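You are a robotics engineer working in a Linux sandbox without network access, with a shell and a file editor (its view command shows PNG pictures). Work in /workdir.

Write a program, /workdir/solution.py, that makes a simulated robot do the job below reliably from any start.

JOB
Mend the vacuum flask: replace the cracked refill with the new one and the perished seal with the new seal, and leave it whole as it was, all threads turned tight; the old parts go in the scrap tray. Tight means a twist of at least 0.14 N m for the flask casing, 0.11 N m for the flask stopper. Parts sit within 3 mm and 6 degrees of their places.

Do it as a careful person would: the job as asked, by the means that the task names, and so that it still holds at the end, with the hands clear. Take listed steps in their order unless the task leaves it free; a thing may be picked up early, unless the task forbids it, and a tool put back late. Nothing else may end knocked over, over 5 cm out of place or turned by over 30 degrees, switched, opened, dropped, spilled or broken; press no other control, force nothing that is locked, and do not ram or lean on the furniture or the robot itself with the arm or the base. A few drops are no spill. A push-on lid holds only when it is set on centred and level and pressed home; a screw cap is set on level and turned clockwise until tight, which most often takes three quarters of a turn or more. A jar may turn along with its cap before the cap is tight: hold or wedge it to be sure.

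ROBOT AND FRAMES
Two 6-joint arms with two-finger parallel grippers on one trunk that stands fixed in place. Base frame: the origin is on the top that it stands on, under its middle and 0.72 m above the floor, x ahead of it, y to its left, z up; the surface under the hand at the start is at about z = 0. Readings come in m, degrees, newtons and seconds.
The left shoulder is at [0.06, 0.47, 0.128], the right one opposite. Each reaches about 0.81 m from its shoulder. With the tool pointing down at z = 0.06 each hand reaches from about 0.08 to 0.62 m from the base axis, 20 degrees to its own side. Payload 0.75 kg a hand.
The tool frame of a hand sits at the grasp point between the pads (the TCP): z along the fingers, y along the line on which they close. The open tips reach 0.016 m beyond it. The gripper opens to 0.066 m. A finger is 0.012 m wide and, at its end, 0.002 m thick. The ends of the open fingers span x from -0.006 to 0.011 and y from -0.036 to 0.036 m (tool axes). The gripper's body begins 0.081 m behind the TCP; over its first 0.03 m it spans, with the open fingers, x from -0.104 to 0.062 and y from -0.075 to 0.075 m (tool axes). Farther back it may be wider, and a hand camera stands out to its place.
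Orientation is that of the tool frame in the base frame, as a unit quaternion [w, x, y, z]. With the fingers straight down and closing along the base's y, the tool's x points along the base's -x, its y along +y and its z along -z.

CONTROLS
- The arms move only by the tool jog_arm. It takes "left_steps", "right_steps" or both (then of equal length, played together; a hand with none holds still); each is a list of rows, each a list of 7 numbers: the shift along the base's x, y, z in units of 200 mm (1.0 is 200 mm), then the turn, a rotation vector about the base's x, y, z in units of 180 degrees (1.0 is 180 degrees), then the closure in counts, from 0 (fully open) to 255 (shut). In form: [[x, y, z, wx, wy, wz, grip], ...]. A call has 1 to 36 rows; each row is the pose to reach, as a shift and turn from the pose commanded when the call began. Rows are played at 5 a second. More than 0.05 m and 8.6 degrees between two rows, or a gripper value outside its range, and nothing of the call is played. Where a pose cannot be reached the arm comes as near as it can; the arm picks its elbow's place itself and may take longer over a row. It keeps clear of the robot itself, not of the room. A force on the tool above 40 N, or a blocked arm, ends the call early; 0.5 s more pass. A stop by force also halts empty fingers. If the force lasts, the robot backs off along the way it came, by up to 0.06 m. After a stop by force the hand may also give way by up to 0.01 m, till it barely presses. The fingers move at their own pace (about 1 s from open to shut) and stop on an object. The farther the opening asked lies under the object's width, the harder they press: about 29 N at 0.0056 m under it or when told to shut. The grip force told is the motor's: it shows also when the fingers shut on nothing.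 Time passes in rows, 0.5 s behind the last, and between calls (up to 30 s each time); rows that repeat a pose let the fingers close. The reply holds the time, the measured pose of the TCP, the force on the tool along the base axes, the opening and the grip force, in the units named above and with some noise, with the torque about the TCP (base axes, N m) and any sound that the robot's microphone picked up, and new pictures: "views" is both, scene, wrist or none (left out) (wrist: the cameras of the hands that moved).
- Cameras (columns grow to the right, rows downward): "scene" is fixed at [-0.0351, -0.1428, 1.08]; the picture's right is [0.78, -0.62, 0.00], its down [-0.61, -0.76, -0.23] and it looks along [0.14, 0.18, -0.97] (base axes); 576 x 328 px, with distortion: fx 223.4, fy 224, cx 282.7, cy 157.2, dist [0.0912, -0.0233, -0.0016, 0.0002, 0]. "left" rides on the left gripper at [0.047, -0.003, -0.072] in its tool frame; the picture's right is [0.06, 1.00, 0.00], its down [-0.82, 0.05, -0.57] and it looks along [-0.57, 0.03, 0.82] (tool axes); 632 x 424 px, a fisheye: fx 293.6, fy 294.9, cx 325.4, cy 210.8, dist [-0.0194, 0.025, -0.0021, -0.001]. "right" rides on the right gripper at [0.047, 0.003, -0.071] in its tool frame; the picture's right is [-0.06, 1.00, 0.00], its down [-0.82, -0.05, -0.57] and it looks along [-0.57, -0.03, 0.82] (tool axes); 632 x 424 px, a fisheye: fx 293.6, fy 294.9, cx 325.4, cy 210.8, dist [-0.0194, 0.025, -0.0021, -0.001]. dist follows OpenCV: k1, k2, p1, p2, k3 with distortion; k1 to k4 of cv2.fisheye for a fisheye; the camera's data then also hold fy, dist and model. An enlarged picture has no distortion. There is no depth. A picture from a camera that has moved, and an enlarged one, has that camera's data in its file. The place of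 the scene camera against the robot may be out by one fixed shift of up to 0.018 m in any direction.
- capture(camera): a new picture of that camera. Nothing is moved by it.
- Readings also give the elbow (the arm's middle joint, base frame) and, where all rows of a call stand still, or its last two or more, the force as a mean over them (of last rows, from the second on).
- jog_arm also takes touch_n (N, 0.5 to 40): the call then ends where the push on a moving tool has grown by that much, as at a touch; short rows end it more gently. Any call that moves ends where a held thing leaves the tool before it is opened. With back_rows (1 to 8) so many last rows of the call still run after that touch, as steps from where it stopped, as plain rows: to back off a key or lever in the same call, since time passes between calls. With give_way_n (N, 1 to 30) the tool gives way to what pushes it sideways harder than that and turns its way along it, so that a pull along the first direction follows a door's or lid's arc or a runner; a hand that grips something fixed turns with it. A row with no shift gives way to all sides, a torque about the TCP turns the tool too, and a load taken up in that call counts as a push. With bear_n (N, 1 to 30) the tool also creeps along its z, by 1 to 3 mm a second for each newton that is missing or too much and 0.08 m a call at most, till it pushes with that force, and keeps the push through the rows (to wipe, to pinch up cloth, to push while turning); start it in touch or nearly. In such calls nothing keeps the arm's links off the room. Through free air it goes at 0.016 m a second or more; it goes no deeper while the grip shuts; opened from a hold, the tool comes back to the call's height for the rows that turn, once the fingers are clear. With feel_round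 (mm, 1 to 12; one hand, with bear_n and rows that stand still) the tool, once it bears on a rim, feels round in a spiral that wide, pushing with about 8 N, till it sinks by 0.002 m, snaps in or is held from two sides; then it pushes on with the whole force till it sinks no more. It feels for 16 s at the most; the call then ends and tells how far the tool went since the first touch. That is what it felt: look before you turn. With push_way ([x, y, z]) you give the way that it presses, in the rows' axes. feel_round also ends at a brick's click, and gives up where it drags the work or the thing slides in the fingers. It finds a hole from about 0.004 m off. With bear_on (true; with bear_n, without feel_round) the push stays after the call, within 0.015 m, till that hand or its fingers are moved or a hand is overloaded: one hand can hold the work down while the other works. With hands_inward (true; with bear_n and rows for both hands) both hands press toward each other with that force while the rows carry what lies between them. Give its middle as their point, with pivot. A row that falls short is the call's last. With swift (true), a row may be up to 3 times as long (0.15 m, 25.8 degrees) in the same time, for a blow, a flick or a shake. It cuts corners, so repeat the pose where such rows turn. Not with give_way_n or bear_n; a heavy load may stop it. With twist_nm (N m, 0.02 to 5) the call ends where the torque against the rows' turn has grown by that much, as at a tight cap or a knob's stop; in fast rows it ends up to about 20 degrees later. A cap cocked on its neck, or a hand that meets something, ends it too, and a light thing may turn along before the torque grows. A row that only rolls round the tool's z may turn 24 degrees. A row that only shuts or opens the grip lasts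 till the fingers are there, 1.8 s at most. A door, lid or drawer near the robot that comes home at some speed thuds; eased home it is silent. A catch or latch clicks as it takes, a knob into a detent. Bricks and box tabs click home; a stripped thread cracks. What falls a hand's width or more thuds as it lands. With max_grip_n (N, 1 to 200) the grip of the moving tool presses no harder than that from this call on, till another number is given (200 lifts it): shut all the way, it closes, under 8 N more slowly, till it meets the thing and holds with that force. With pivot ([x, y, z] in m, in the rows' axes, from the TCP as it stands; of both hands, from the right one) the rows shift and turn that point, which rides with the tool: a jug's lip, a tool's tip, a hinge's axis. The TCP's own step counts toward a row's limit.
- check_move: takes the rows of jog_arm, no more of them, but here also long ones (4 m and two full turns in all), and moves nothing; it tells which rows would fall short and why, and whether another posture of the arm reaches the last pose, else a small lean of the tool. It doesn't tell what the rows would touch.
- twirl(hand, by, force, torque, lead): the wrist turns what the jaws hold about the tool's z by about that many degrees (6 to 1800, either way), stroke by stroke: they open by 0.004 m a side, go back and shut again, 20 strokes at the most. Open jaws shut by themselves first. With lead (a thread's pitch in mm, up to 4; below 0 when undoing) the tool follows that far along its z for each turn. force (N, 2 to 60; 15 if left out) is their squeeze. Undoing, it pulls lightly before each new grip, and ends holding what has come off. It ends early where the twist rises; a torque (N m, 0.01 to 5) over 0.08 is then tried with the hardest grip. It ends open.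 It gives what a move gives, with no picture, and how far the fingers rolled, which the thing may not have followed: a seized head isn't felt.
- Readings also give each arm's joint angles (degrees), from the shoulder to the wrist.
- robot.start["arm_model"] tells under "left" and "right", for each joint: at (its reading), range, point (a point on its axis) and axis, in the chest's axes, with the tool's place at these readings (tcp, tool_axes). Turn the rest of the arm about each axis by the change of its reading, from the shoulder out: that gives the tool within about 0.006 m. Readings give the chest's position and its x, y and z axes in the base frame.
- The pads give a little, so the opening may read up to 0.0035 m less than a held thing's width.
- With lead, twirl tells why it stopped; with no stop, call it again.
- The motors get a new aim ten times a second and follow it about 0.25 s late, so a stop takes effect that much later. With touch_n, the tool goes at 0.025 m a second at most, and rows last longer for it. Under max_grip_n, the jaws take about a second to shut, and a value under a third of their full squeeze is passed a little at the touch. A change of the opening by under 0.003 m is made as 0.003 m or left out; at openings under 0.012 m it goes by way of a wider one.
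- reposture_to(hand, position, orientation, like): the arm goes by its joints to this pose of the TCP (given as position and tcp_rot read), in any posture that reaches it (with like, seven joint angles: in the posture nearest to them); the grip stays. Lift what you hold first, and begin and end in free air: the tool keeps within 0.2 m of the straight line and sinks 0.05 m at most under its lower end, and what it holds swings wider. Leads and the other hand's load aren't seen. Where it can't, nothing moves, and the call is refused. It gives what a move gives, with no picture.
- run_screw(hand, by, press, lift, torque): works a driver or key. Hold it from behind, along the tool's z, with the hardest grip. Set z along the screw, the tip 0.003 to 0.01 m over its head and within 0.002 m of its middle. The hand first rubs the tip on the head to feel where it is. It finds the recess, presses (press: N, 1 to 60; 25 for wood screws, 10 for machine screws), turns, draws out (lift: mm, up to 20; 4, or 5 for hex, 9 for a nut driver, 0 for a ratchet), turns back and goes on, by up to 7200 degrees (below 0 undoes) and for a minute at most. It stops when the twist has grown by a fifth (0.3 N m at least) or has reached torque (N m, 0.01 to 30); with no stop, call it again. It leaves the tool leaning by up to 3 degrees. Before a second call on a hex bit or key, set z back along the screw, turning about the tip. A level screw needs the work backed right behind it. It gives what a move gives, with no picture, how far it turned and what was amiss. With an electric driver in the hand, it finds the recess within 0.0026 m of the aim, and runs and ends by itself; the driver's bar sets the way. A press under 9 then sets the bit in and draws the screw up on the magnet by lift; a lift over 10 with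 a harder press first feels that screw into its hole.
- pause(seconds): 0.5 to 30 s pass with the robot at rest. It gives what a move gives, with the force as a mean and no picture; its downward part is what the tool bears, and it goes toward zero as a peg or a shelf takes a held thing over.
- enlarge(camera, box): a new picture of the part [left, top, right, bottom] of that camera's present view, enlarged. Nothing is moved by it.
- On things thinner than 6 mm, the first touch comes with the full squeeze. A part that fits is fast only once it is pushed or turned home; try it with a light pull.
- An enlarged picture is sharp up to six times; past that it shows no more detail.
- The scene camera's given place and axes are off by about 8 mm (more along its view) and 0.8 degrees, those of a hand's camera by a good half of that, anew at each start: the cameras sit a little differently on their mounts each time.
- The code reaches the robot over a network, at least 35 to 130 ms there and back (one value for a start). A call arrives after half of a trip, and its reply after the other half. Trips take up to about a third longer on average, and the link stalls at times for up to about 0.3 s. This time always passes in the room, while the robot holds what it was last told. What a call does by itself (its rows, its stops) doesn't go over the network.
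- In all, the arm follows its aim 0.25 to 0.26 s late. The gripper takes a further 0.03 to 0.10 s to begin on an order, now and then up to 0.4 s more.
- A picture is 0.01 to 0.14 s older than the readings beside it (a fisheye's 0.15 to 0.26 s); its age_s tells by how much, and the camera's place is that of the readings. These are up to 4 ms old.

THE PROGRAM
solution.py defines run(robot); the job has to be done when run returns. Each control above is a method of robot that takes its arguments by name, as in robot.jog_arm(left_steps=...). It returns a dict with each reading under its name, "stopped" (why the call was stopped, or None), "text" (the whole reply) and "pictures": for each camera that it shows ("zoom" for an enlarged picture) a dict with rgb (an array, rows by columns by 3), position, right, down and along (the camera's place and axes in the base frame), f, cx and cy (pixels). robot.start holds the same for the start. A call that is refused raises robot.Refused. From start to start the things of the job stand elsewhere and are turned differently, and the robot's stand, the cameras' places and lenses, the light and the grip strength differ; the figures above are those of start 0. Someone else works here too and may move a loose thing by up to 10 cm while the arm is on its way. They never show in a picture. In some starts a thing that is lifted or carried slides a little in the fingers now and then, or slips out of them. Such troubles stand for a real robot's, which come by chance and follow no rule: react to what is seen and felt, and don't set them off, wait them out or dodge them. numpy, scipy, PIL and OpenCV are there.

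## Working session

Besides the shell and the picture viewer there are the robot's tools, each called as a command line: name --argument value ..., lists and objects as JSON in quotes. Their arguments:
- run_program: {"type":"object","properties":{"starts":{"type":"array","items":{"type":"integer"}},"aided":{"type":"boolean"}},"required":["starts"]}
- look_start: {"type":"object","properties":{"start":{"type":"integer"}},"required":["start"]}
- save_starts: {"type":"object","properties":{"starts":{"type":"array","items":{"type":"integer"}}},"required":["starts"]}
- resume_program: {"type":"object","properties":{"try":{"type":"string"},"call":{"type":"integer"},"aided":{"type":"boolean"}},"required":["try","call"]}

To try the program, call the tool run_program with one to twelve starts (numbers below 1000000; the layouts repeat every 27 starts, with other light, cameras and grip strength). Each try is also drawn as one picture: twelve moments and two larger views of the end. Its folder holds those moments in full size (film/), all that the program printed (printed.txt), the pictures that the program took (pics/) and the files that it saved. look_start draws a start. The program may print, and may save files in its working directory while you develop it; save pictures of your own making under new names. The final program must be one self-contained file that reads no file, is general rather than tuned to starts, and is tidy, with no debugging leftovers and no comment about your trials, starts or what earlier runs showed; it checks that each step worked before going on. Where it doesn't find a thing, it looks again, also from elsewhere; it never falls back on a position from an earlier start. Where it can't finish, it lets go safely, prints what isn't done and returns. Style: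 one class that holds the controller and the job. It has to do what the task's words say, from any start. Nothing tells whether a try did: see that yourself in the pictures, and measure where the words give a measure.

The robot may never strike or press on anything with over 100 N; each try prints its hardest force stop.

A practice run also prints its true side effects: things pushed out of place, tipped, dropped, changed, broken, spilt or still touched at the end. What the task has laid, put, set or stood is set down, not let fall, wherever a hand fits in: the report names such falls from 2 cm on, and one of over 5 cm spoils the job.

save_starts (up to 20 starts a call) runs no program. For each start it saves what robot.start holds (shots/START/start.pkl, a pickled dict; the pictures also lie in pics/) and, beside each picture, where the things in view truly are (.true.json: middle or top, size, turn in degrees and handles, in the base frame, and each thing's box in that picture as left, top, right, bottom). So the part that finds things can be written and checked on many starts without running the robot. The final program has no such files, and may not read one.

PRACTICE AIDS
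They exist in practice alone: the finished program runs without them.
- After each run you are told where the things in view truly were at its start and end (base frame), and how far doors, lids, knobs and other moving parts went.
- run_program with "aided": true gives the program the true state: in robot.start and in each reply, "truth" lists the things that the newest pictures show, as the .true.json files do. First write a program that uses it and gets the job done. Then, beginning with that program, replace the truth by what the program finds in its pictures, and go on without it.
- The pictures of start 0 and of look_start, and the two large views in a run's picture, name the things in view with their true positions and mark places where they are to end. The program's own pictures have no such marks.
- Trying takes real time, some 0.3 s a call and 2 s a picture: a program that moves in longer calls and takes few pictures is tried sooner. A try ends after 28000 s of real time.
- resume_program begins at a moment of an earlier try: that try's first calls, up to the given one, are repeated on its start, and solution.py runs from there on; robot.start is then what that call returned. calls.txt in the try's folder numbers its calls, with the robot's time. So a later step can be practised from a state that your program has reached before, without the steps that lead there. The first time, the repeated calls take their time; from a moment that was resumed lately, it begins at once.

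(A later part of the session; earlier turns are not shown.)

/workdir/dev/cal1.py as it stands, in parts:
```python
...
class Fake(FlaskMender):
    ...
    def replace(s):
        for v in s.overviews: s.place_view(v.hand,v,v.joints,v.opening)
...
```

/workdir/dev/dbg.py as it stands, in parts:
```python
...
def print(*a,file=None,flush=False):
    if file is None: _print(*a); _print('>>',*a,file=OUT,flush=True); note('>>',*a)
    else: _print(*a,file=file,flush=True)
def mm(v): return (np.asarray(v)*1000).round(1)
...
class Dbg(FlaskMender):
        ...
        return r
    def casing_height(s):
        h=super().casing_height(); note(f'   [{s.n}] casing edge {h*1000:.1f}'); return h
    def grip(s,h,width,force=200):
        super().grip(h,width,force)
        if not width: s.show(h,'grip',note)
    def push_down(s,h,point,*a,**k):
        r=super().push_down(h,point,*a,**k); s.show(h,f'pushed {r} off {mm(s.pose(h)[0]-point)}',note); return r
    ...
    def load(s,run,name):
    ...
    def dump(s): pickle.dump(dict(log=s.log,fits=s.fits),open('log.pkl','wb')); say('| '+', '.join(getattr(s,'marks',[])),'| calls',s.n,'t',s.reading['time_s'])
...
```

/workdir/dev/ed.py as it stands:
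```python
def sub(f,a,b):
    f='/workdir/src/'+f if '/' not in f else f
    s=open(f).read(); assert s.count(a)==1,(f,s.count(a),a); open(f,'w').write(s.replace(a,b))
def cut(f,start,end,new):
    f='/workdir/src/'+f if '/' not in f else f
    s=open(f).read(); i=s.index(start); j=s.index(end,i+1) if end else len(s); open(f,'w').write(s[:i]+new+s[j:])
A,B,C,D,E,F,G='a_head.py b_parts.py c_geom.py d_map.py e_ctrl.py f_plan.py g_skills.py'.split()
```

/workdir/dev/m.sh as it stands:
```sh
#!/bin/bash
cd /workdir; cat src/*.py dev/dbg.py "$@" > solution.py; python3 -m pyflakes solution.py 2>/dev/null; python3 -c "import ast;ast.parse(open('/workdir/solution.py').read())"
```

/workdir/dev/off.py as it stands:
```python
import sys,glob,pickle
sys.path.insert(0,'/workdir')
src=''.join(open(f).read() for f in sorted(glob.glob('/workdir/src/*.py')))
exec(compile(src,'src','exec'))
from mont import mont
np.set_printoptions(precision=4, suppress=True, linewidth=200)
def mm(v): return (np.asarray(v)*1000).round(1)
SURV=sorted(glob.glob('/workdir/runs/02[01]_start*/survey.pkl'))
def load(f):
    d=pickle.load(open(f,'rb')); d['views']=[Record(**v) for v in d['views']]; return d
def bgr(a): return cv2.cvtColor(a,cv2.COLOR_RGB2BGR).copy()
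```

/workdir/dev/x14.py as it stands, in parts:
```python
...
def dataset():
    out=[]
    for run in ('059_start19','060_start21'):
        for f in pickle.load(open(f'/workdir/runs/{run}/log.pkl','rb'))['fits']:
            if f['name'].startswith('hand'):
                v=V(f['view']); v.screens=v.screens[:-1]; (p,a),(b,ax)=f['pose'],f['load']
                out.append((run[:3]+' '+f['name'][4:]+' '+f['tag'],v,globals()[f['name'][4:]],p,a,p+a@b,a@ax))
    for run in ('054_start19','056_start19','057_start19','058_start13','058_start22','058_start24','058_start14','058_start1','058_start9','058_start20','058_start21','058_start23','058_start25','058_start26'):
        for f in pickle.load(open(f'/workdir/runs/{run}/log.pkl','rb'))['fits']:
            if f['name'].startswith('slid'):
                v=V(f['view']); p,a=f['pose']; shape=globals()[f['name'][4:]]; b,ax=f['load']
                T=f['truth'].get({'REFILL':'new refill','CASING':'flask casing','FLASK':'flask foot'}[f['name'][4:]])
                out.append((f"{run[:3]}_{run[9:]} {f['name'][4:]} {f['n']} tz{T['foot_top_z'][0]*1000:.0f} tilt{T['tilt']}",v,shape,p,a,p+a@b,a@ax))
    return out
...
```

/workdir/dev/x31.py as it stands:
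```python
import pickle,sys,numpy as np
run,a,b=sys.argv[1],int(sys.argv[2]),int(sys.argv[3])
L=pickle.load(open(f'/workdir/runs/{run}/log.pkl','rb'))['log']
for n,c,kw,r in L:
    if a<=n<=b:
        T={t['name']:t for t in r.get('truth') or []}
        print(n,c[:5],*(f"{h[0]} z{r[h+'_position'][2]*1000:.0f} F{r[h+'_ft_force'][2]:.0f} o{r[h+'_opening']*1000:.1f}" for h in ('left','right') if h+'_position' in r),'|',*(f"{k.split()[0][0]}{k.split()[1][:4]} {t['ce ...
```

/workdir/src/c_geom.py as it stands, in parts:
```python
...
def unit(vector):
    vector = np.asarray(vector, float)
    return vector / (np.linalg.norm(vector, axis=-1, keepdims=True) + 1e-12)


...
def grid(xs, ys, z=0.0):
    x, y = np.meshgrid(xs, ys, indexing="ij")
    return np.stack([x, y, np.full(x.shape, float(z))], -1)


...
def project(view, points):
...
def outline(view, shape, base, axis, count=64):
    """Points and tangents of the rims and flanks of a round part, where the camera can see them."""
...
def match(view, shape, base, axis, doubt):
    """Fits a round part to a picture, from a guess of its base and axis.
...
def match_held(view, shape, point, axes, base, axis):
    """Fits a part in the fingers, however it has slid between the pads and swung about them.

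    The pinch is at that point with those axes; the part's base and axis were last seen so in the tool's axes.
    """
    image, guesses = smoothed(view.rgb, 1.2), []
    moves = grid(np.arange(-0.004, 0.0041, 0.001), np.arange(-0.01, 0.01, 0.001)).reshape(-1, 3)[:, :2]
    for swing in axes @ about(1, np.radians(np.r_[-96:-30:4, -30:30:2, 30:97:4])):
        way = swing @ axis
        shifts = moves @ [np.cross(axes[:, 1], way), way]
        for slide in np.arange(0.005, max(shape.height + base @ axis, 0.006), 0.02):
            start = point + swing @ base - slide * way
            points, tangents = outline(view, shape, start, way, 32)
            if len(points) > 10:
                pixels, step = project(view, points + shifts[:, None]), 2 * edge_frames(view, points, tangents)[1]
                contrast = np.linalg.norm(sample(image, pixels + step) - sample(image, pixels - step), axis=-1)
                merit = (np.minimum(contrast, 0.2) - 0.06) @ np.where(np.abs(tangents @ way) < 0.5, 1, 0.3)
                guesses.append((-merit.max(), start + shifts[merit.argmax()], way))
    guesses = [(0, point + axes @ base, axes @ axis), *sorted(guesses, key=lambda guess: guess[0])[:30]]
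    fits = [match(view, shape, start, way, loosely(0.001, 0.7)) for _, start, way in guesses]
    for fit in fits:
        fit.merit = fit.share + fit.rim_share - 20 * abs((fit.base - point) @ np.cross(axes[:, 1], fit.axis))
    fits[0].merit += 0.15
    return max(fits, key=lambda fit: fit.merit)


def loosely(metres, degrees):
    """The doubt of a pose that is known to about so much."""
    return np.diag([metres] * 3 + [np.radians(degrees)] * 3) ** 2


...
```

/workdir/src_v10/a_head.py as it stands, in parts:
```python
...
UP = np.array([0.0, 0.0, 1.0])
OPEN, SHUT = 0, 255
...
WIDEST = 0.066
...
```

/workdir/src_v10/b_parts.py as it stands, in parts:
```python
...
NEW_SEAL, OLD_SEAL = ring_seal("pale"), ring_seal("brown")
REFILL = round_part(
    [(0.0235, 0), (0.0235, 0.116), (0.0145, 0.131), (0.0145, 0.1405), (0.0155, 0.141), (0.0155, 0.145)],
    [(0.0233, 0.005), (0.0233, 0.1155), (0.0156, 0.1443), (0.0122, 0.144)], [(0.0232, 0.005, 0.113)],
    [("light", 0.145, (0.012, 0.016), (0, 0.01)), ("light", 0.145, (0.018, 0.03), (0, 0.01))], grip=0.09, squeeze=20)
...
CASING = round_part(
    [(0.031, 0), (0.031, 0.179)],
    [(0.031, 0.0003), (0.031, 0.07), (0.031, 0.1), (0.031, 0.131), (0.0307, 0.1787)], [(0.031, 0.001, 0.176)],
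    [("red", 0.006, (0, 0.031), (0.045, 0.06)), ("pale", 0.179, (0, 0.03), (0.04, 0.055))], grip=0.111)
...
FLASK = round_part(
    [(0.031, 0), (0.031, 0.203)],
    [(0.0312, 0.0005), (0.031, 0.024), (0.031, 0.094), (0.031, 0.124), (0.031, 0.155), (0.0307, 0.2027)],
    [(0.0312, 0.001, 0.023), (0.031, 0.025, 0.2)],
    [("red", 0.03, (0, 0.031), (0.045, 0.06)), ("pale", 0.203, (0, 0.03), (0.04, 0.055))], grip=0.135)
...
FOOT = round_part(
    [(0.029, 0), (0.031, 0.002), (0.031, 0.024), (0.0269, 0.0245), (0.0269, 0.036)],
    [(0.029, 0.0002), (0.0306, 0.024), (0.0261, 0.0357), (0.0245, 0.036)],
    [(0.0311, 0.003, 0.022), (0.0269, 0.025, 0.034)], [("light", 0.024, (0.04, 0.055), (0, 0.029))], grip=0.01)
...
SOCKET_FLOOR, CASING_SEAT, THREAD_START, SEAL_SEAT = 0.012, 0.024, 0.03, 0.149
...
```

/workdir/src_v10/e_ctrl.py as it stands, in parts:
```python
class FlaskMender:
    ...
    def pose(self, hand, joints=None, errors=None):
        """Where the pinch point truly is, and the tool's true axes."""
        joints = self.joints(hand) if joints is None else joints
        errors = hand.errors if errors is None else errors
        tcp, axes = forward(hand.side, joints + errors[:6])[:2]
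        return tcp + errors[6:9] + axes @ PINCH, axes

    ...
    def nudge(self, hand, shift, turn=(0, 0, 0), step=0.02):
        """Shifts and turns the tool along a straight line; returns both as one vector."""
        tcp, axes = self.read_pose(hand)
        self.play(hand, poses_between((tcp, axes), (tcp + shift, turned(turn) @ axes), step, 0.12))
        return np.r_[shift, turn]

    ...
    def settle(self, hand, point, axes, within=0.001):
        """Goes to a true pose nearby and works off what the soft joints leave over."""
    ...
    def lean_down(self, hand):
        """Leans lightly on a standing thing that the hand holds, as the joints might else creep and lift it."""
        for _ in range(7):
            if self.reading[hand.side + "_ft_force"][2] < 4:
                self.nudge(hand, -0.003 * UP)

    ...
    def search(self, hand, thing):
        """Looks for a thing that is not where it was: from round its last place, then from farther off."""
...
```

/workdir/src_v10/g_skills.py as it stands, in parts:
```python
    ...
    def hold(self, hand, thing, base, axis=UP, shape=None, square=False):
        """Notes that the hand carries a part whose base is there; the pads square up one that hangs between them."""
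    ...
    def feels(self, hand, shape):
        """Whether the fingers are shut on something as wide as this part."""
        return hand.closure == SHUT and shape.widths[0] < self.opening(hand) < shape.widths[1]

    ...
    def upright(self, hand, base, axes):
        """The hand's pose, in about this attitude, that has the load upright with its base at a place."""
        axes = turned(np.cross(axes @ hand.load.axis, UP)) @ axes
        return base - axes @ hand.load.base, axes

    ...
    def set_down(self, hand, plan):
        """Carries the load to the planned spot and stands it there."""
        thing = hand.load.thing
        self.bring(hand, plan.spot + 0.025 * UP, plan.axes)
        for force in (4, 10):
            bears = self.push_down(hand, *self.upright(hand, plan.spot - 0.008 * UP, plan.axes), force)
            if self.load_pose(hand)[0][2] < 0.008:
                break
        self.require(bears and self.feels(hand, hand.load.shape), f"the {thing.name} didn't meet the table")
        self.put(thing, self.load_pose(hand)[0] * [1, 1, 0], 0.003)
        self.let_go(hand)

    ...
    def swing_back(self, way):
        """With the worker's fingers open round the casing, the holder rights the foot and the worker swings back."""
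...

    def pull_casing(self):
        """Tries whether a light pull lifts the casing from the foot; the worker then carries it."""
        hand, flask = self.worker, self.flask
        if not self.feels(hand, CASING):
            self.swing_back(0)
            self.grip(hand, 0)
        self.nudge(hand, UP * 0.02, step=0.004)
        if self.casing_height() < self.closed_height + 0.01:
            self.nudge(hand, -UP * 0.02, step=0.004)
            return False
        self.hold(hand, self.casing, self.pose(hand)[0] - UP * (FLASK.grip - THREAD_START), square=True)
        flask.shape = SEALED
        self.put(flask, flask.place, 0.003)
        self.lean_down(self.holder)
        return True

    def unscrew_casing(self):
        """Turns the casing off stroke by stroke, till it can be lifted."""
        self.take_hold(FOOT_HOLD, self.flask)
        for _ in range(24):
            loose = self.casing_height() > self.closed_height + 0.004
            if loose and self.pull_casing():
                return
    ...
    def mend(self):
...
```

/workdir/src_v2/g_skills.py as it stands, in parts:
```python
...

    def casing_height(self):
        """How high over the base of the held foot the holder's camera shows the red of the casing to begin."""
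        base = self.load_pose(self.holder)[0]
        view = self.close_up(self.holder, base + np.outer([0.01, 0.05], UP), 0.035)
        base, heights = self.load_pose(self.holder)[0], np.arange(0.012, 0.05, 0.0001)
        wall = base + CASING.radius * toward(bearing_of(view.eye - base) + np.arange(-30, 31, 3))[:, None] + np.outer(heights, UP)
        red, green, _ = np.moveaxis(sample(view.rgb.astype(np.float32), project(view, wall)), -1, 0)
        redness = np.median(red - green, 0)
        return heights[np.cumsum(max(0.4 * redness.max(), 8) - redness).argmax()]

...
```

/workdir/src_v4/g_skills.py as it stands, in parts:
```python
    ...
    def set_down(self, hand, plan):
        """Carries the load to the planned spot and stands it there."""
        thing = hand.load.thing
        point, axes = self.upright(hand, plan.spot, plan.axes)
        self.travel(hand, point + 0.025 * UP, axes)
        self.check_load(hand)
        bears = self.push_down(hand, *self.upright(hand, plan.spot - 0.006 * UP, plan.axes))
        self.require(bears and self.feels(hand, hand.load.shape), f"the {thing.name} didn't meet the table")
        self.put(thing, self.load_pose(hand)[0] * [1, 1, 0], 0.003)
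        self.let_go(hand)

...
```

View /tmp/a.png

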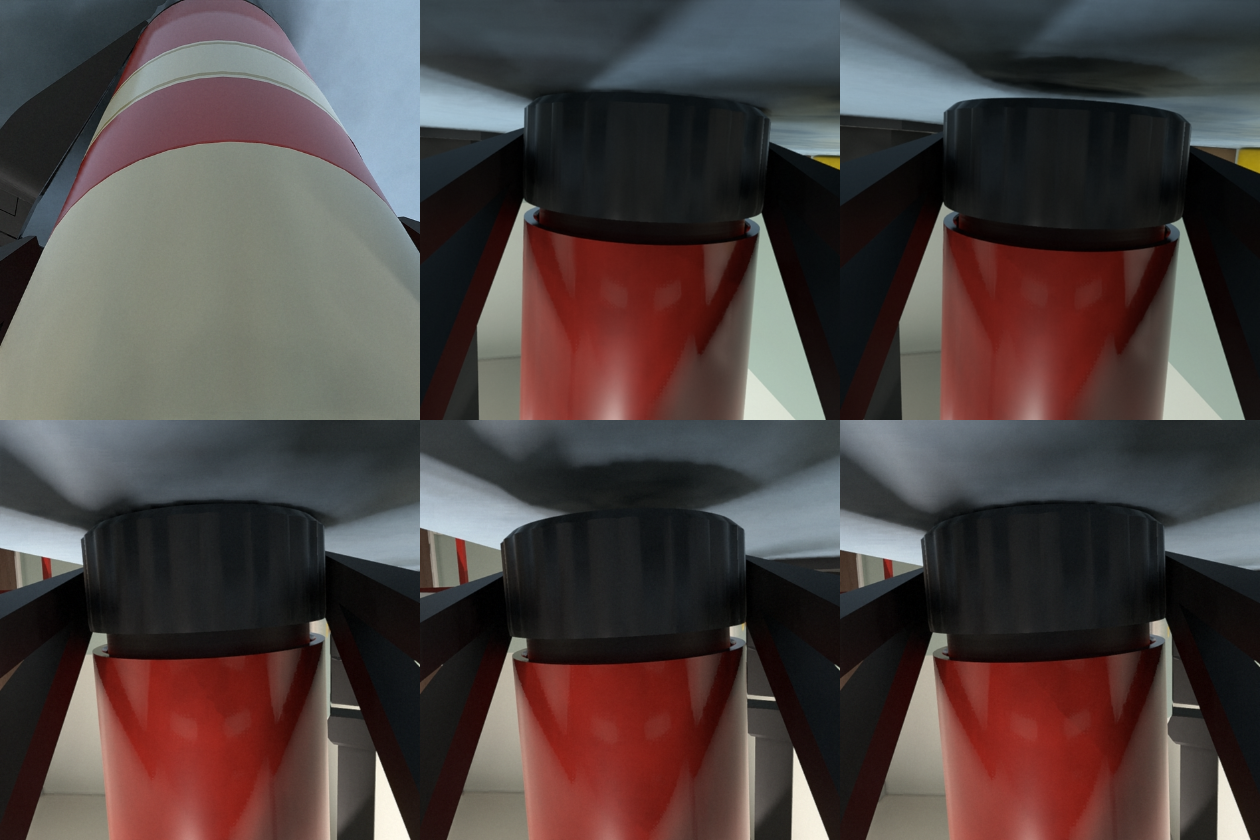

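```bash
cd /workdir; grep -n "def swing_back" -A16 src/g_skills.py; python3 dev/tt.py 076_start449 48 64 "flask f" | cut -c1-160; grep "\[[5-9][0-9]\]" runs/076_start449/more.txt | cut -c1-190 | head -24; ls runs/076_start449 | tr '\n' ' '
```

```text
277:    def swing_back(self, way):
278-        """With the worker's fingers open round the casing, the holder rights the foot and the worker swings back."""
279-        hand, flask = self.worker, self.flask
280-        self.grip(hand, WIDEST)
281-        if apart(self.pose(hand)[0], flask.place) > 0.012 or self.pose(hand)[0][2] > FLASK.grip + 0.025:
282-            self.put(self.casing, flask.place + UP * (CASING_SEAT + self.casing_height() - self.closed_height), 0.002)
283-            self.casing.standing = False
284-            self.reach_round(hand, self.casing, self.at_work())
285-        if np.linalg.norm(self.pose(self.holder, self.holder_rest)[0] - self.pose(self.holder)[0]) > 0.0025:
286-            self.glide(self.holder, *self.pose(self.holder, self.holder_rest))
287-            self.lean_down(self.holder)
288-        self.settle(hand, self.casing_middle(), self.at_work(-way * STROKE / 2), 0.0015)
289-
290-    def stroke(self, way, **options):
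291-        """One turn of the worker's wrist on the casing: way 1 undoes it, -1 does it up; true if a twist ended it."""
292-        self.swing_back(way)
293-        twisted = self.roll(self.worker, way * STROKE, **options)
48 r 2 [  52 -111  231] 0.066 [0.1, -2.9, -1.9] ('flask f', [53, -114, 18], 0)
55 r 3 [  52 -113  162] 0.0611 [0.7, 0.6, -5.1] ('flask f', [52, -119, 32], 1)
56 r 1 [  52 -111  167] 0.0611 [0.0, 1.3, -4.7] ('flask f', [53, -114, 37], 0)
57 r 10 [ 216 -123  181] 0.0578 [-2.0, -4.0, -4.4] ('flask f', [213, -118, 24], 4)
63 l 2 [221 399 338] 0.066 [-0.1, 0.0, -0.6] ('flask f', [213, -117, 25], 4)
[54] grip r p=[  56.5 -109.7  134.8] z=[-0.1  0.1] F=[0.7, -1.8, 3.9] T=[0.11, 0.02, -0.04] o=0.0611 gf=28.8
   [59] load r sees FLASK 0.23 0.17 off [-0.  11.7 -2.2] tilt [-0.3 -4.1] was [-0.7 -1.3]
   [61] slid? FLASK best 0.79 0.48 1.26 off [  7.4  25.9 -70.3] swing 7
[61] pushed False off [ -0.1   1.9 -30.9] r p=[ 220.2 -122.4  168.2] z=[0.7 1.4] F=[-2.0, -4.3, -4.1] T=[0.1, 0.0, 0.02] o=0.0578 gf=29.1
   [61] at set_down < arrange < grip_flask
[61]  l p=[226.6 394.2 325.2] z=[ 0.6 -2.8] F=[0.4, 0.0, -1.3] T=[-0.02, 0.03, 0.0] o=0.066 gf=0.0
[61]  r p=[ 220.2 -122.4  168.2] z=[0.7 1.4] F=[-2.0, -4.3, -4.1] T=[0.1, 0.0, 0.02] o=0.0578 gf=29.1
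   [64] route right gap 7 to [235.3 -94.3 232.1]
   [67] load r sees FLASK 0.60 0.60 off [-2.5  2.6 -2.5] tilt [-0.3 -1.1] was [-0.3 -0.6]
   [69] slid? FLASK best 0.82 0.56 1.36 off [-3.8  2.2  1.9] swing 1
[82] pushed False off [-0.3  0.2 -0.7] r p=[235.1 -93.9 196.5] z=[-2.8 -6.3] F=[-0.7, 0.8, -0.6] T=[-0.06, 0.08, 0.0] o=0.0578 gf=29.2
   [82] at set_down < put_aside < arrange < grip_flask
[82]  l p=[226.5 394.2 325.3] z=[ 0.6 -2.8] F=[0.8, -0.1, -0.1] T=[-0.01, -0.03, 0.0] o=0.066 gf=0.1
[82]  r p=[235.1 -93.9 196.5] z=[-2.8 -6.3] F=[-0.7, 0.8, -0.6] T=[-0.06, 0.08, 0.0] o=0.0578 gf=29.2
   [85] route right gap 9 to [235.4 -94.1 230.2]
   [88] load r sees FLASK 0.62 0.62 off [-2.9  2.8 -1. ] tilt [0.8 1. ] was [0.6 1.5]
   [90] slid? FLASK best 0.80 0.51 1.30 off [-3.9  2.3 -3.3] swing 1
[98] pushed False off [ 0.6 -1.1 -4.1] r p=[235.9 -95.4 196.5] z=[-3.1 -7. ] F=[2.2, 7.7, -0.5] T=[-0.07, 0.1, 0.0] o=0.0578 gf=28.4
   [98] at set_down < put_aside < arrange < grip_flask
[98]  l p=[226.5 394.2 325.3] z=[ 0.6 -2.8] F=[-0.6, 0.6, 0.3] T=[-0.01, 0.0, -0.02] o=0.066 gf=0.1
[98]  r p=[235.9 -95.4 196.5] z=[-3.1 -7. ] F=[2.2, 7.7, -0.5] T=[-0.07, 0.1, 0.0] o=0.0578 gf=28.4
calls.txt film film.png fit043.jpg fit047.jpg fit059.jpg fit067.jpg fit088.jpg fit104.jpg fit125.jpg log.pkl more.txt out.txt pics printed.txt snap061.jpg snap069.jpg snap090.jpg snap106.jpg snap127.jpg solution.py state_look_around.pkl 
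```

```bash
cd /workdir; python3 dev/x31.py 076_start449 53 83 | cut -c1-140; cat > dev/x32.py <<'E'
from ws import *
L=pickle.load(open('/workdir/runs/076_start449/log.pkl','rb')); ims=[]
for f in L['fits']:
    if f['name'].startswith('slid') and len(ims)<2:
        v=Record(**f['view']); im=cv2.resize(bgr(v.rgb),None,fx=1,fy=1); T=f['truth']
        a,b=np.array(T['flask foot']['centre']),np.array(T['flask cup']['centre']); ax=unit(b-a); base=a-0.018*ax
        print(f['n'],'true base',mm(base),ax.round(2),'found',mm(f['base']),f['axis'].round(2),'pinch',mm(f['pose'][0]),'load',mm(f['load'][0]))
        for p in project(v,outline(v,FLASK,f['base'],f['axis'])[0]): cv2.circle(im,(int(p[0]),int(p[1])),1,(0,255,0),-1)
        ims+= [bgr(v.rgb),im]
cv2.imwrite('/tmp/a.png',np.hstack(ims))
E
cd dev; python3 x32.py
```

```text
53 jog_a l z338 F0 o66.0 r z148 F2 o66.0 | ffoot 18 y-67 fcasi 103 y-67 fcup 179 y-67
54 jog_a l z338 F1 o66.0 r z148 F4 o61.1 | ffoot 18 y-67 fcasi 103 y-67 fcup 179 y-67
55 jog_a l z338 F-0 o66.0 r z162 F-5 o61.1 | ffoot 32 y-67 fcasi 117 y-67 fcup 193 y-67
56 jog_a l z338 F2 o66.0 r z167 F-5 o61.1 | ffoot 37 y-67 fcasi 122 y-67 fcup 198 y-67
57 jog_a l z338 F0 o66.0 r z181 F-4 o57.8 | ffoot 24 y-86 fcasi 109 y-86 fcup 184 y-86
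58 pause l z338 F0 o66.0 r z182 F-3 o57.8 | ffoot 24 y-86 fcasi 109 y-86 fcup 185 y-86
59 enlar | ffoot 24 y-86 fcasi 109 y-86 fcup 185 y-86
60 pause l z338 F-1 o66.0 r z182 F-4 o57.8 | ffoot 24 y-86 fcasi 109 y-86 fcup 185 y-86
61 captu | ffoot 24 y-86 fcasi 109 y-86 fcup 185 y-86
62 pause l z338 F-0 o66.0 r z182 F-4 o57.8 | ffoot 25 y-86 fcasi 109 y-86 fcup 185 y-86
63 jog_a l z338 F-1 o66.0 r z182 F-3 o57.8 | ffoot 25 y-86 fcasi 109 y-86 fcup 185 y-86
64 jog_a l z338 F-0 o66.0 r z182 F-3 o57.8 | ffoot 25 y-86 fcasi 109 y-86 fcup 185 y-86
65 jog_a l z338 F-0 o66.0 r z249 F-1 o57.8 | ffoot 93 y-86 fcasi 176 y-86 fcup 250 y-86
66 pause l z338 F0 o66.0 r z248 F-0 o57.8 | ffoot 92 y-86 fcasi 175 y-86 fcup 250 y-86
67 enlar | ffoot 92 y-86 fcasi 175 y-86 fcup 250 y-86
68 pause l z338 F0 o66.0 r z248 F-0 o57.8 | ffoot 92 y-86 fcasi 175 y-86 fcup 250 y-86
69 captu | ffoot 92 y-86 fcasi 175 y-86 fcup 249 y-86
70 jog_a l z338 F0 o66.0 r z244 F-2 o57.8 | ffoot 89 y-86 fcasi 172 y-86 fcup 246 y-86
71 jog_a l z338 F0 o66.0 r z243 F-1 o57.8 | ffoot 87 y-86 fcasi 170 y-86 fcup 244 y-86
72 jog_a l z338 F1 o66.0 r z240 F0 o57.8 | ffoot 85 y-86 fcasi 167 y-86 fcup 242 y-86
73 jog_a l z338 F-0 o66.0 r z232 F-0 o57.8 | ffoot 77 y-86 fcasi 160 y-86 fcup 234 y-86
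74 jog_a l z338 F1 o66.0 r z227 F-1 o57.8 | ffoot 71 y-86 fcasi 154 y-86 fcup 228 y-86
75 jog_a l z338 F-0 o66.0 r z224 F-1 o57.8 | ffoot 69 y-86 fcasi 151 y-86 fcup 225 y-86
76 jog_a l z338 F0 o66.0 r z222 F0 o57.8 | ffoot 66 y-86 fcasi 149 y-86 fcup 223 y-86
77 jog_a l z338 F-1 o66.0 r z218 F-1 o57.8 | ffoot 62 y-86 fcasi 145 y-86 fcup 220 y-86
78 jog_a l z338 F-0 o66.0 r z218 F-0 o57.8 | ffoot 62 y-86 fcasi 145 y-86 fcup 219 y-86
79 jog_a l z338 F1 o66.0 r z216 F-1 o57.8 | ffoot 60 y-86 fcasi 143 y-86 fcup 217 y-86
80 jog_a l z338 F0 o66.0 r z215 F-0 o57.8 | ffoot 59 y-86 fcasi 142 y-86 fcup 216 y-86
81 jog_a l z338 F1 o66.0 r z213 F-0 o57.8 | ffoot 57 y-86 fcasi 140 y-86 fcup 214 y-86
82 jog_a l z338 F-0 o66.0 r z210 F-1 o57.8 | ffoot 54 y-86 fcasi 137 y-86 fcup 211 y-86
83 pause l z338 F0 o66.0 r z209 F-1 o57.8 | ffoot 53 y-86 fcasi 136 y-86 fcup 210 y-86
61 true base [ 212.  -118.7    6. ] [0.06 0.04 1.  ] found [229.1 -93.9 -36.8] [-0.05 -0.14  0.99] pinch [ 220.2 -122.4  168.2] load [  0.7   0.  134.8]
```

View /tmp/a.png

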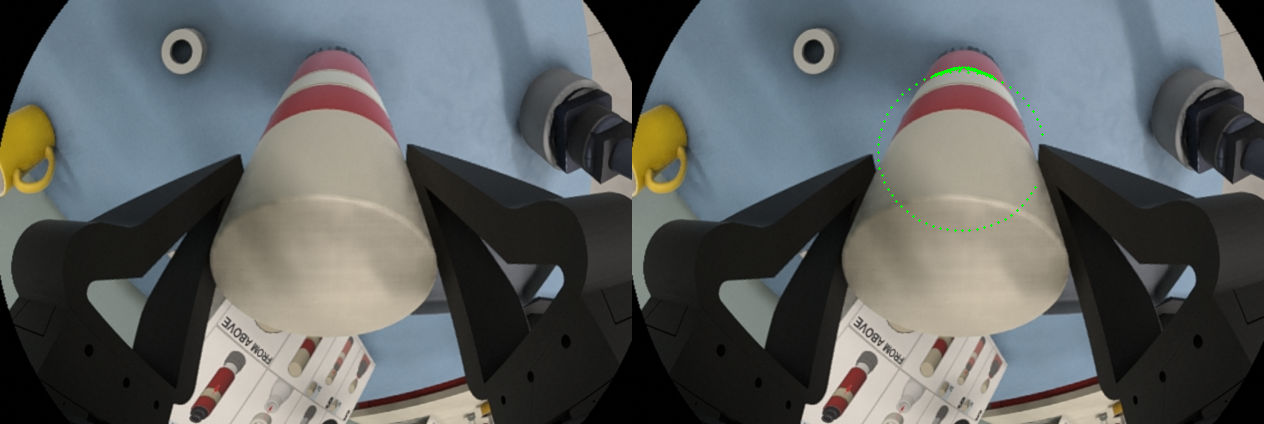

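```bash
cd /workdir; cat > dev/x33.py <<'E'
from ws import *
import os
cases=[]
for p in sorted(glob.glob('/workdir/runs/0[5-9]*/log.pkl')):
    o=p.replace('log.pkl','more.txt')
    if 'slid?' not in open(o).read(): continue
    L=pickle.load(open(p,'rb'))
    for f in L['fits']:
        if f['name'].startswith('slid') and 'pose' in f:
            key=f['name'][4:]; T=f['truth']; pinch=f['pose'][0]
            c=lambda n:np.array(T[n]['centre'])
            if key in('FLASK','CASING'):
                ax=unit(c('flask cup')-c('flask casing')); base=c('flask casing')-ax*(0.103 if key=='FLASK' else 0.079); tilt=T['flask casing']['tilt']
                if np.linalg.norm(c('flask cup')-c('flask casing'))>0.08: continue
                mid=base+ax*(0.1015 if key=='FLASK' else 0.0895)
            else:
                names=[n for n in T if ('refill' if key=='REFILL' else 'seal') in n and 'carton' not in n]
                n=min(names,key=lambda n:np.linalg.norm(c(n)-pinch)); mid=c(n); tilt=T[n]['tilt']; ax=None
            cases.append(dict(run=p.split('/')[-2],n=f['n'],key=key,view=f['view'],pose=f['pose'],load=f['load'],mid=mid,axis=ax,tilt=tilt))
pickle.dump(cases,open('/tmp/slid.pkl','wb')); print(len(cases))
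E
cat > dev/x34.py <<'E'
from ws import *
import time
SH=dict(FLASK=FLASK,CASING=CASING,REFILL=REFILL,NEW_SEAL=NEW_SEAL,OLD_SEAL=OLD_SEAL)
for c in pickle.load(open('/tmp/slid.pkl','rb')):
    v=Record(**c['view']); sh=SH[c['key']]; p,R=c['pose']; t=time.time()
    f=match_held(v,sh,p,R,*c['load']); m=f.base+f.axis*sh.height/2; m0=p+R@(c['load'][0]+c['load'][1]*sh.height/2)
    s=f"{c['run']} {c['n']} {c['key']} moved {((c['mid']-m0)@R*1e3).round()} err {((m-c['mid'])@R*1e3).round()} tilt {c['tilt']}/{np.degrees(np.arccos(f.axis[2])):.0f} sh {f.share:.2f} {f.rim_share:.2f} m {f.merit:.2f} {time.time()-t:.1f}s"
    if c['axis'] is not None and np.linalg.norm(m-c['mid'])>0.008:
        g=match(v,sh,c['mid']-c['axis']*sh.height/2,c['axis'],loosely(0.003,1.5)); s+=f" | true {g.share:.2f} {g.rim_share:.2f} off {(g.base-p)@np.cross(R[:,1],g.axis)*1e3:.0f}"
    print(s)
E
cd dev; python3 x33.py; python3 x34.py
```

```text
48
054_start19 379 CASING moved [11.  3. 16.] err [-11.  -4.   0.] tilt 0/0 sh 0.85 0.92 m 1.76 3.9s | true 0.84 0.90 off -1
054_start19 426 CASING moved [11.  3. 31.] err [-11.  -3.   0.] tilt 0/0 sh 0.90 0.94 m 1.83 4.0s | true 0.70 0.69 off -1
054_start19 471 CASING moved [12.  4. 53.] err [-12.  -4.  -0.] tilt 0/0 sh 0.90 0.92 m 1.81 4.5s | true 0.83 0.74 off -1
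054_start19 510 REFILL moved [-4.  8. -0.] err [ 5. -8.  1.] tilt 1/2 sh 0.64 0.74 m 1.51 4.6s
054_start19 516 REFILL moved [-3.  9. -1.] err [ 3. -9.  2.] tilt 0/1 sh 0.59 0.73 m 1.47 4.6s
054_start19 559 REFILL moved [-4.  9.  8.] err [ 4. -8.  1.] tilt 0/1 sh 0.66 0.74 m 1.37 4.9s
054_start19 565 REFILL moved [ 1.  9. -2.] err [ 2. -8.  1.] tilt 3/2 sh 0.71 0.68 m 1.53 4.6s
054_start19 605 REFILL moved [ 7. -6. 17.] err [-7.  6.  2.] tilt 1/1 sh 0.85 0.81 m 1.64 4.9s
054_start19 611 REFILL moved [ 6. -6. 18.] err [-7.  6.  1.] tilt 0/0 sh 0.82 0.78 m 1.57 5.1s
056_start19 382 REFILL moved [-0.  9. -1.] err [ 0. -9.  1.] tilt 1/1 sh 0.69 0.65 m 1.48 4.5s
056_start19 419 REFILL moved [ 0.  9. 15.] err [-0. -9.  1.] tilt 1/1 sh 0.68 0.70 m 1.34 5.6s
056_start19 425 REFILL moved [-0. 10. 16.] err [ 0. -9.  0.] tilt 1/1 sh 0.65 0.73 m 1.35 5.8s
056_start19 461 REFILL moved [ 0.  9. 24.] err [ 0. -8. -0.] tilt 1/1 sh 0.65 0.77 m 1.40 5.2s
056_start19 467 REFILL moved [ 3.  9. -1.] err [-1. -8.  1.] tilt 2/1 sh 0.71 0.71 m 1.42 4.7s
056_start19 548 CASING moved [11.  3. 24.] err [-11.  -3.   0.] tilt 0/1 sh 0.85 0.91 m 1.74 4.7s | true 0.59 0.47 off -4
057_start19 622 REFILL moved [8. 9. 6.] err [-7. -8. -2.] tilt 2/2 sh 0.77 0.68 m 1.60 4.9s
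058_start13 470 REFILL moved [-18.  -2. -10.] err [17.  1.  4.] tilt 10/10 sh 0.48 0.61 m 0.94 5.1s
058_start13 480 REFILL moved [-18.  -2.  -9.] err [17.  2.  2.] tilt 9/10 sh 0.49 0.62 m 0.94 5.1s
058_start13 490 REFILL moved [-17.  -3.  -9.] err [19.  2.  5.] tilt 8/8 sh 0.56 0.60 m 0.93 5.2s
058_start13 504 REFILL moved [-17.  -3. -10.] err [16.  2.  3.] tilt 8/11 sh 0.47 0.67 m 0.97 5.2s
058_start13 509 REFILL moved [-19.  -1. -10.] err [28.  1. -7.] tilt 9/49 sh 0.31 0.56 m 0.72 4.7s
058_start22 63 FLASK moved [-1.  3.  1.] err [ 1. -4. -2.] tilt 1/1 sh 0.72 0.65 m 1.52 3.9s
061_start20 299 OLD_SEAL moved [3. 4. 3.] err [-2. -5. -5.] tilt 10/25 sh 0.84 0.84 m 1.65 1.3s
061_start20 304 OLD_SEAL moved [1. 0. 5.] err [-1. -0. -4.] tilt 26/2 sh 0.70 0.70 m 1.53 1.3s
061_start22 101 REFILL moved [-4. -0. -0.] err [ 4.  1. -0.] tilt 1/1 sh 0.77 0.72 m 1.64 4.5s
063_start22 63 FLASK moved [-6.  1.  0.] err [ 4. -1. -0.] tilt 1/5 sh 0.84 0.84 m 1.67 4.2s
063_start22 104 REFILL moved [-2.  2.  0.] err [ 2. -2. -1.] tilt 1/2 sh 0.59 0.71 m 1.44 3.9s
063_start22 319 CASING moved [-3. -1. -0.] err [3. 0. 1.] tilt 1/1 sh 0.82 0.73 m 1.67 3.8s
063_start405 539 CASING moved [ 9. -4. 13.] err [-5.  3.  0.] tilt 2/2 sh 0.88 0.90 m 1.70 4.5s
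063_start412 494 NEW_SEAL moved [7. 2. 0.] err [-5. -0. -1.] tilt 1/1 sh 0.81 0.81 m 1.74 0.9s
063_start412 561 CASING moved [ 5.  1. -1.] err [-4. -2.  0.] tilt 2/1 sh 0.81 0.68 m 1.62 4.6s
063_start413 358 REFILL moved [-1.  3.  0.] err [ 1. -6. -0.] tilt 2/2 sh 0.85 0.83 m 1.59 2.2s
063_start9 255 CASING moved [12.  3. -1.] err [-12.  -3.   1.] tilt 2/1 sh 0.81 0.78 m 1.74 3.5s | true 0.27 0.27 off -11
065_start411 648 CASING moved [-30.  68. 193.] err [  31.  -69. -193.] tilt 0/2 sh 0.84 0.74 m 1.72 4.3s | true 0.02 0.04 off 40
065_start425 413 OLD_SEAL moved [ 2. -1. -4.] err [-1.  0.  5.] tilt 24/20 sh 0.84 0.84 m 1.67 0.9s
073_start436 66 FLASK moved [-11.  -3.  31.] err [-2.  4. -5.] tilt 2/10 sh 0.60 0.60 m 1.14 3.1s
073_start437 335 OLD_SEAL moved [4. 7. 0.] err [-3. -7. -1.] tilt 0/1 sh 0.82 0.82 m 1.78 0.9s
073_start439 215 CASING moved [ 2. -1.  1.] err [-4.  1. -0.] tilt 2/2 sh 0.77 0.78 m 1.69 4.4s
076_start445 627 NEW_SEAL moved [ 3. -8. -1.] err [-2.  8.  1.] tilt 1/1 sh 0.89 0.89 m 1.90 0.9s
076_start448 382 REFILL moved [15.  0.  0.] err [ 2.  0. -0.] tilt 1/2 sh 0.85 0.77 m 1.47 2.3s
076_start449 61 FLASK moved [-5.  5. 28.] err [-8. -2. 44.] tilt 4/8 sh 0.79 0.48 m 1.26 4.2s | true 0.91 0.90 off 12
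076_start449 69 FLASK moved [  7.   5. -44.] err [-7. -2. 42.] tilt 11/1 sh 0.82 0.56 m 1.36 2.1s | true 0.92 0.91 off 12
076_start449 90 FLASK moved [  7.   6. -42.] err [-8. -3. 45.] tilt 14/2 sh 0.80 0.51 m 1.30 2.0s | true 0.91 0.88 off 12
076_start449 106 FLASK moved [  8.   5. -45.] err [-7. -2. 41.] tilt 12/1 sh 0.83 0.57 m 1.39 1.9s | true 0.93 0.92 off 12
076_start449 127 FLASK moved [  7.   5. -41.] err [-8. -2. 40.] tilt 11/1 sh 0.81 0.52 m 1.32 1.9s | true 0.92 0.90 off 13
076_start450 61 FLASK moved [10. 12.  1.] err [ -9. -11.  -1.] tilt 1/1 sh 0.82 0.69 m 1.64 3.4s | true 0.40 0.40 off -14
076_start450 291 CASING moved [16. 12.  1.] err [-11. -12.  -1.] tilt 1/1 sh 0.82 0.82 m 1.55 3.1s | true 0.00 0.00 off -17
076_start450 296 CASING moved [12.  8. -0.] err [-11.  -9.   0.] tilt 1/1 sh 0.87 0.87 m 1.64 3.1s | true 0.00 0.00 off -16
```

```bash
cd /workdir/dev; cat > /tmp/e.py <<'E'
from ed import *
sub(C,'''    moves = grid(np.arange(-0.004, 0.0041, 0.001), np.arange(-0.01, 0.01, 0.001)).reshape(-1, 3)[:, :2]
''','''    reach = 0.6 * shape.radius * (not shape.aside.any()) + 0.004 * shape.aside.any()
    moves = grid(np.linspace(-reach, reach, 25), np.arange(-0.01, 0.01, 0.001)).reshape(-1, 3)[:, :2]
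''')
sub(C,'''- 20 * abs((fit.base - point)''','''- 10 * abs((fit.base - point)''')
E
python3 -c "exec(open('/tmp/e.py').read())"; python3 x34.py | cut -c1-130 | awk '{print}' > /tmp/o.txt; grep -n "start13\|start436\|start449\|start448\|SEAL\|start22" /tmp/o.txt; python3 - <<'E'
import re
for l in open('/tmp/o.txt'):
    m=re.search(r'moved \[(.*?)\] err \[(.*?)\]',l); e=[float(x) for x in m.group(2).split()]
    if abs(e[2])>4: print('Z',l.strip())
E
```

```text
17:058_start13 470 REFILL moved [-18.  -2. -10.] err [1. 2. 3.] tilt 10/9 sh 0.57 0.56 m 1.12 3.9s
18:058_start13 480 REFILL moved [-18.  -2.  -9.] err [2. 2. 3.] tilt 9/7 sh 0.58 0.57 m 1.14 4.4s
19:058_start13 490 REFILL moved [-17.  -3.  -9.] err [2. 3. 1.] tilt 8/7 sh 0.74 0.77 m 1.50 4.4s
20:058_start13 504 REFILL moved [-17.  -3. -10.] err [1. 3. 2.] tilt 8/7 sh 0.54 0.71 m 1.24 4.3s
21:058_start13 509 REFILL moved [-19.  -1. -10.] err [1. 2. 4.] tilt 9/11 sh 0.59 0.49 m 1.06 3.9s
22:058_start22 63 FLASK moved [-1.  3.  1.] err [ 1. -4. -2.] tilt 1/1 sh 0.72 0.65 m 1.52 4.3s
23:061_start20 299 OLD_SEAL moved [3. 4. 3.] err [-2. -5. -5.] tilt 10/25 sh 0.84 0.84 m 1.66 0.9s
24:061_start20 304 OLD_SEAL moved [1. 0. 5.] err [-1. -0. -4.] tilt 26/2 sh 0.70 0.70 m 1.54 0.9s
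25:061_start22 101 REFILL moved [-4. -0. -0.] err [ 4.  1. -0.] tilt 1/1 sh 0.77 0.72 m 1.64 3.8s
26:063_start22 63 FLASK moved [-6.  1.  0.] err [ 6. -1. -0.] tilt 1/1 sh 0.69 0.66 m 1.50 4.5s
27:063_start22 104 REFILL moved [-2.  2.  0.] err [ 2. -2. -1.] tilt 1/2 sh 0.59 0.71 m 1.44 3.3s
28:063_start22 319 CASING moved [-3. -1. -0.] err [3. 0. 1.] tilt 1/1 sh 0.82 0.73 m 1.68 3.9s
30:063_start412 494 NEW_SEAL moved [7. 2. 0.] err [-5. -0. -1.] tilt 1/1 sh 0.81 0.81 m 1.76 0.9s
35:065_start425 413 OLD_SEAL moved [ 2. -1. -4.] err [-1.  0.  5.] tilt 24/20 sh 0.84 0.84 m 1.67 0.8s
36:073_start436 66 FLASK moved [-11.  -3.  31.] err [ 1.  6. -1.] tilt 2/2 sh 0.88 0.89 m 1.68 5.5s
37:073_start437 335 OLD_SEAL moved [4. 7. 0.] err [-3. -7. -1.] tilt 0/1 sh 0.82 0.82 m 1.79 0.9s
39:076_start445 627 NEW_SEAL moved [ 3. -8. -1.] err [-2.  8.  1.] tilt 1/1 sh 0.89 0.89 m 1.91 0.9s
40:076_start448 382 REFILL moved [15.  0.  0.] err [ 2.  0. -0.] tilt 1/2 sh 0.85 0.77 m 1.54 3.0s
41:076_start449 61 FLASK moved [-5.  5. 28.] err [-3. -3. -1.] tilt 4/4 sh 0.91 0.90 m 1.68 6.0s
42:076_start449 69 FLASK moved [  7.   5. -44.] err [-8. -2. 44.] tilt 11/1 sh 0.82 0.55 m 1.35 3.0s | true 0.92 0.91 off 12
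43:076_start449 90 FLASK moved [  7.   6. -42.] err [-8. -3. 46.] tilt 14/2 sh 0.82 0.52 m 1.33 2.7s | true 0.91 0.88 off 12
44:076_start449 106 FLASK moved [  8.   5. -45.] err [-8. -3. 45.] tilt 12/1 sh 0.82 0.53 m 1.35 2.8s | true 0.93 0.92 off 12
45:076_start449 127 FLASK moved [  7.   5. -41.] err [-9. -2. 46.] tilt 11/1 sh 0.83 0.54 m 1.36 2.8s | true 0.92 0.90 off 13
Z 061_start20 299 OLD_SEAL moved [3. 4. 3.] err [-2. -5. -5.] tilt 10/25 sh 0.84 0.84 m 1.66 0.9s
Z 065_start411 648 CASING moved [-30.  68. 193.] err [  31.  -69. -193.] tilt 0/2 sh 0.84 0.74 m 1.73 5.1s | true 0.02 0.04 off 40
Z 065_start425 413 OLD_SEAL moved [ 2. -1. -4.] err [-1.  0.  5.] tilt 24/20 sh 0.84 0.84 m 1.67 0.8s
Z 076_start449 69 FLASK moved [  7.   5. -44.] err [-8. -2. 44.] tilt 11/1 sh 0.82 0.55 m 1.35 3.0s | true 0.92 0.91 off 12
Z 076_start449 90 FLASK moved [  7.   6. -42.] err [-8. -3. 46.] tilt 14/2 sh 0.82 0.52 m 1.33 2.7s | true 0.91 0.88 off 12
Z 076_start449 106 FLASK moved [  8.   5. -45.] err [-8. -3. 45.] tilt 12/1 sh 0.82 0.53 m 1.35 2.8s | true 0.93 0.92 off 12
Z 076_start449 127 FLASK moved [  7.   5. -41.] err [-9. -2. 46.] tilt 11/1 sh 0.83 0.54 m 1.36 2.8s | true 0.92 0.90 off 13
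```

```bash
cd /workdir/dev; cat > /tmp/e.py <<'E'
from ed import *
sub(C,'''    reach = 0.6 * shape.radius * (not shape.aside.any()) + 0.004 * shape.aside.any()
''','''    reach, above = 0.004 if shape.aside.any() else 0.6 * shape.radius, shape.height + base @ axis
''')
sub(C,'''np.arange(0.005, max(shape.height + base @ axis, 0.006), 0.02)''','''np.arange(min(0, shape.grip + base @ axis) + 0.005, max(above, 0.006), 0.02)''')
sub(E,'''    def casing_height(self):''','''    def casing_height(self, at_most=0.05):''')
sub(E,'''np.outer([0.01, 0.05], UP), 0.035)''','''np.outer([0.01, at_most], UP), 0.035)''')
sub(E,'''np.arange(0.012, 0.05, 0.0001)''','''np.arange(0.012, at_most, 0.0001)''')
cut(G,'''    def pull_casing(self):''','''        self.hold(hand, self.casing, self.pose(hand)[0] - UP * (FLASK.grip - THREAD_START)''','''    def pull_casing(self):
        """Tries whether light pulls lift the casing from the foot; the worker then carries it."""
        hand, holder, flask = self.worker, self.holder, self.flask
        if not self.feels(hand, CASING):
            self.swing_back(0)
            self.grip(hand, 0)
        point, axes = self.pose(hand)
        self.nudge(hand, UP * 0.02, step=0.004)
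        if self.casing_height() < self.closed_height + 0.01:
            self.nudge(hand, -UP * 0.02, step=0.004)
            return False
        # If it was the foot that slid up in the holder's fingers, a second pull shows that, and it is taken anew.
        self.nudge(hand, UP * 0.022, step=0.004)
        if self.casing_height(0.08) < self.closed_height + 0.024 or not self.feels(holder, FOOT):
            self.nudge(hand, -UP * 0.022, step=0.004)
            self.grip(holder, WIDEST)
            self.settle(holder, *self.pose(holder, self.holder_rest))
            self.push_down(hand, point - 0.01 * UP, axes)
            self.grip(holder, 0)
            self.lean_down(holder)
            return False
''')
sub(G,'''        self.lean_down(self.holder)
        return True''','''        self.lean_down(holder)
        return True''')
sub(G,'''        for force in (4, 10):
            bears = self.push_down(hand, *self.upright(hand, plan.spot - 0.008 * UP, plan.axes), force)
''','''        point, axes = self.upright(hand, plan.spot, plan.axes)
        for force in (4, 10):
            bears = self.push_down(hand, np.r_[point[:2], max(point[2] - 0.05, -0.002)], axes, force)
''')
E
python3 -c "exec(open('/tmp/e.py').read())"; cat ed.py; sed -i 's/    def casing_height(s):/    def casing_height(s,*a):/; s/h=super().casing_height();/h=super().casing_height(*a);/' dbg.py; grep -n "def pull_casing" -A32 ../src/g_skills.py; python3 x34.py | cut -c1-130 | grep "start449\|start436"; ls ../runs/076_start447/state*; grep "== saved" ../runs/076_start447/more.txt
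```

```text
def sub(f,a,b):
    f='/workdir/src/'+f if '/' not in f else f
    s=open(f).read(); assert s.count(a)==1,(f,s.count(a),a); open(f,'w').write(s.replace(a,b))
def cut(f,start,end,new):
    f='/workdir/src/'+f if '/' not in f else f
    s=open(f).read(); i=s.index(start); j=s.index(end,i+1) if end else len(s); open(f,'w').write(s[:i]+new+s[j:])
A,B,C,D,E,F,G='a_head.py b_parts.py c_geom.py d_map.py e_ctrl.py f_plan.py g_skills.py'.split()
398:    def pull_casing(self):
399-        """Tries whether light pulls lift the casing from the foot; the worker then carries it."""
400-        hand, holder, flask = self.worker, self.holder, self.flask
401-        if not self.feels(hand, CASING):
402-            self.swing_back(0)
403-            self.grip(hand, 0)
404-        point, axes = self.pose(hand)
405-        self.nudge(hand, UP * 0.02, step=0.004)
406-        if self.casing_height() < self.closed_height + 0.01:
407-            self.nudge(hand, -UP * 0.02, step=0.004)
408-            return False
409-        # If it was the foot that slid up in the holder's fingers, a second pull shows that, and it is taken anew.
410-        self.nudge(hand, UP * 0.022, step=0.004)
411-        if self.casing_height(0.08) < self.closed_height + 0.024 or not self.feels(holder, FOOT):
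412-            self.nudge(hand, -UP * 0.022, step=0.004)
413-            self.grip(holder, WIDEST)
414-            self.settle(holder, *self.pose(holder, self.holder_rest))
415-            self.push_down(hand, point - 0.01 * UP, axes)
416-            self.grip(holder, 0)
417-            self.lean_down(holder)
418-            return False
419-        self.hold(hand, self.casing, self.pose(hand)[0] - UP * (FLASK.grip - THREAD_START), square=True)
420-        flask.shape = SEALED
421-        self.put(flask, flask.place, 0.003)
422-        self.lean_down(holder)
423-        return True
424-
425-    def unscrew_casing(self):
426-        """Turns the casing off stroke by stroke, till it can be lifted."""
427-        self.take_hold(FOOT_HOLD, self.flask)
428-        for _ in range(24):
429-            loose = self.casing_height() > self.closed_height + 0.004
430-            if loose and self.pull_casing():
073_start436 66 FLASK moved [-11.  -3.  31.] err [ 1.  6. -1.] tilt 2/2 sh 0.88 0.89 m 1.68 7.4s
076_start449 61 FLASK moved [-5.  5. 28.] err [-3. -3. -1.] tilt 4/4 sh 0.91 0.90 m 1.68 9.3s
076_start449 69 FLASK moved [  7.   5. -44.] err [-3. -3. -2.] tilt 11/11 sh 0.92 0.91 m 1.71 9.8s
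076_start449 90 FLASK moved [  7.   6. -42.] err [-3. -3. -1.] tilt 14/13 sh 0.90 0.88 m 1.66 10.1s
076_start449 106 FLASK moved [  8.   5. -45.] err [-3. -3. -1.] tilt 12/12 sh 0.93 0.92 m 1.72 9.7s
076_start449 127 FLASK moved [  7.   5. -41.] err [-3. -2. -1.] tilt 11/11 sh 0.92 0.90 m 1.70 9.7s
../runs/076_start447/state_grip_flask.pkl
../runs/076_start447/state_look_around.pkl
../runs/076_start447/state_unscrew_casing.pkl
== saved look_around at call 44 t=71.1
== saved grip_flask at call 109 t=177.0
== saved unscrew_casing at call 234 t=335.4
```

```bash
cd /workdir; cat > dev/t_447.py <<'E'
UNTIL='park_casing'
def main(s):
    s.load('076_start447','grip_flask'); s.n=229; s.worker.closure=SHUT
    s.mend()
E
dev/m.sh dev/t_447.py
```

```text
(no output)
```

resume_program --try "076_start447" --call 229 --aided true

```text
start 447: the program ran to its end; ended at 418 s after 77 calls; force stops 0; side effects: vac foot is still touched; picture: runs/077_start447/film.png
truly, at the start (base frame, m): flask foot middle [0.122, 0.013, 0.018], turned -50.0 degrees; new refill middle [0.24, -0.399, 0.073], turned -93.0 degrees; new seal middle [0.002, -0.289, 0.006], turned -177.0 degrees; flask casing middle [0.122, 0.013, 0.103], turned -50.0 degrees; flask cup middle [0.122, 0.013, 0.179], turned -50.0 degrees; scrap tray top [0.078, 0.221, 0.004], turned -92.0 degrees; mug middle [0.55, -0.37, 0.048], turned 110.0 degrees; carton of flask cups middle [0.54, -0.6, 0.045], turned -85.0 degrees; leaflet middle [0.454, 0.192, 0.133], turned -82.0 degrees; scrap tray middle [0.078, 0.221, 0.015], turned -92.0 degrees
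truly, at the end (base frame, m): flask foot middle [0.189, -0.086, 0.018], turned -63.0 degrees; new refill middle [0.24, -0.399, 0.073], turned -93.0 degrees; new seal middle [0.002, -0.289, 0.006], turned -177.0 degrees; flask casing middle [0.068, -0.112, 0.079], turned -108.0 degrees; flask cup middle [0.068, -0.112, 0.155], turned -108.0 degrees; cracked refill middle [0.189, -0.086, 0.084], turned -63.0 degrees; perished seal middle [0.189, -0.086, 0.155], turned -63.0 degrees; scrap tray top [0.078, 0.221, 0.004], turned -92.0 degrees; scrap tray middle [0.078, 0.221, 0.015], turned -92.0 degrees; leaflet middle [0.454, 0.192, 0.133], turned -82.0 degrees
```

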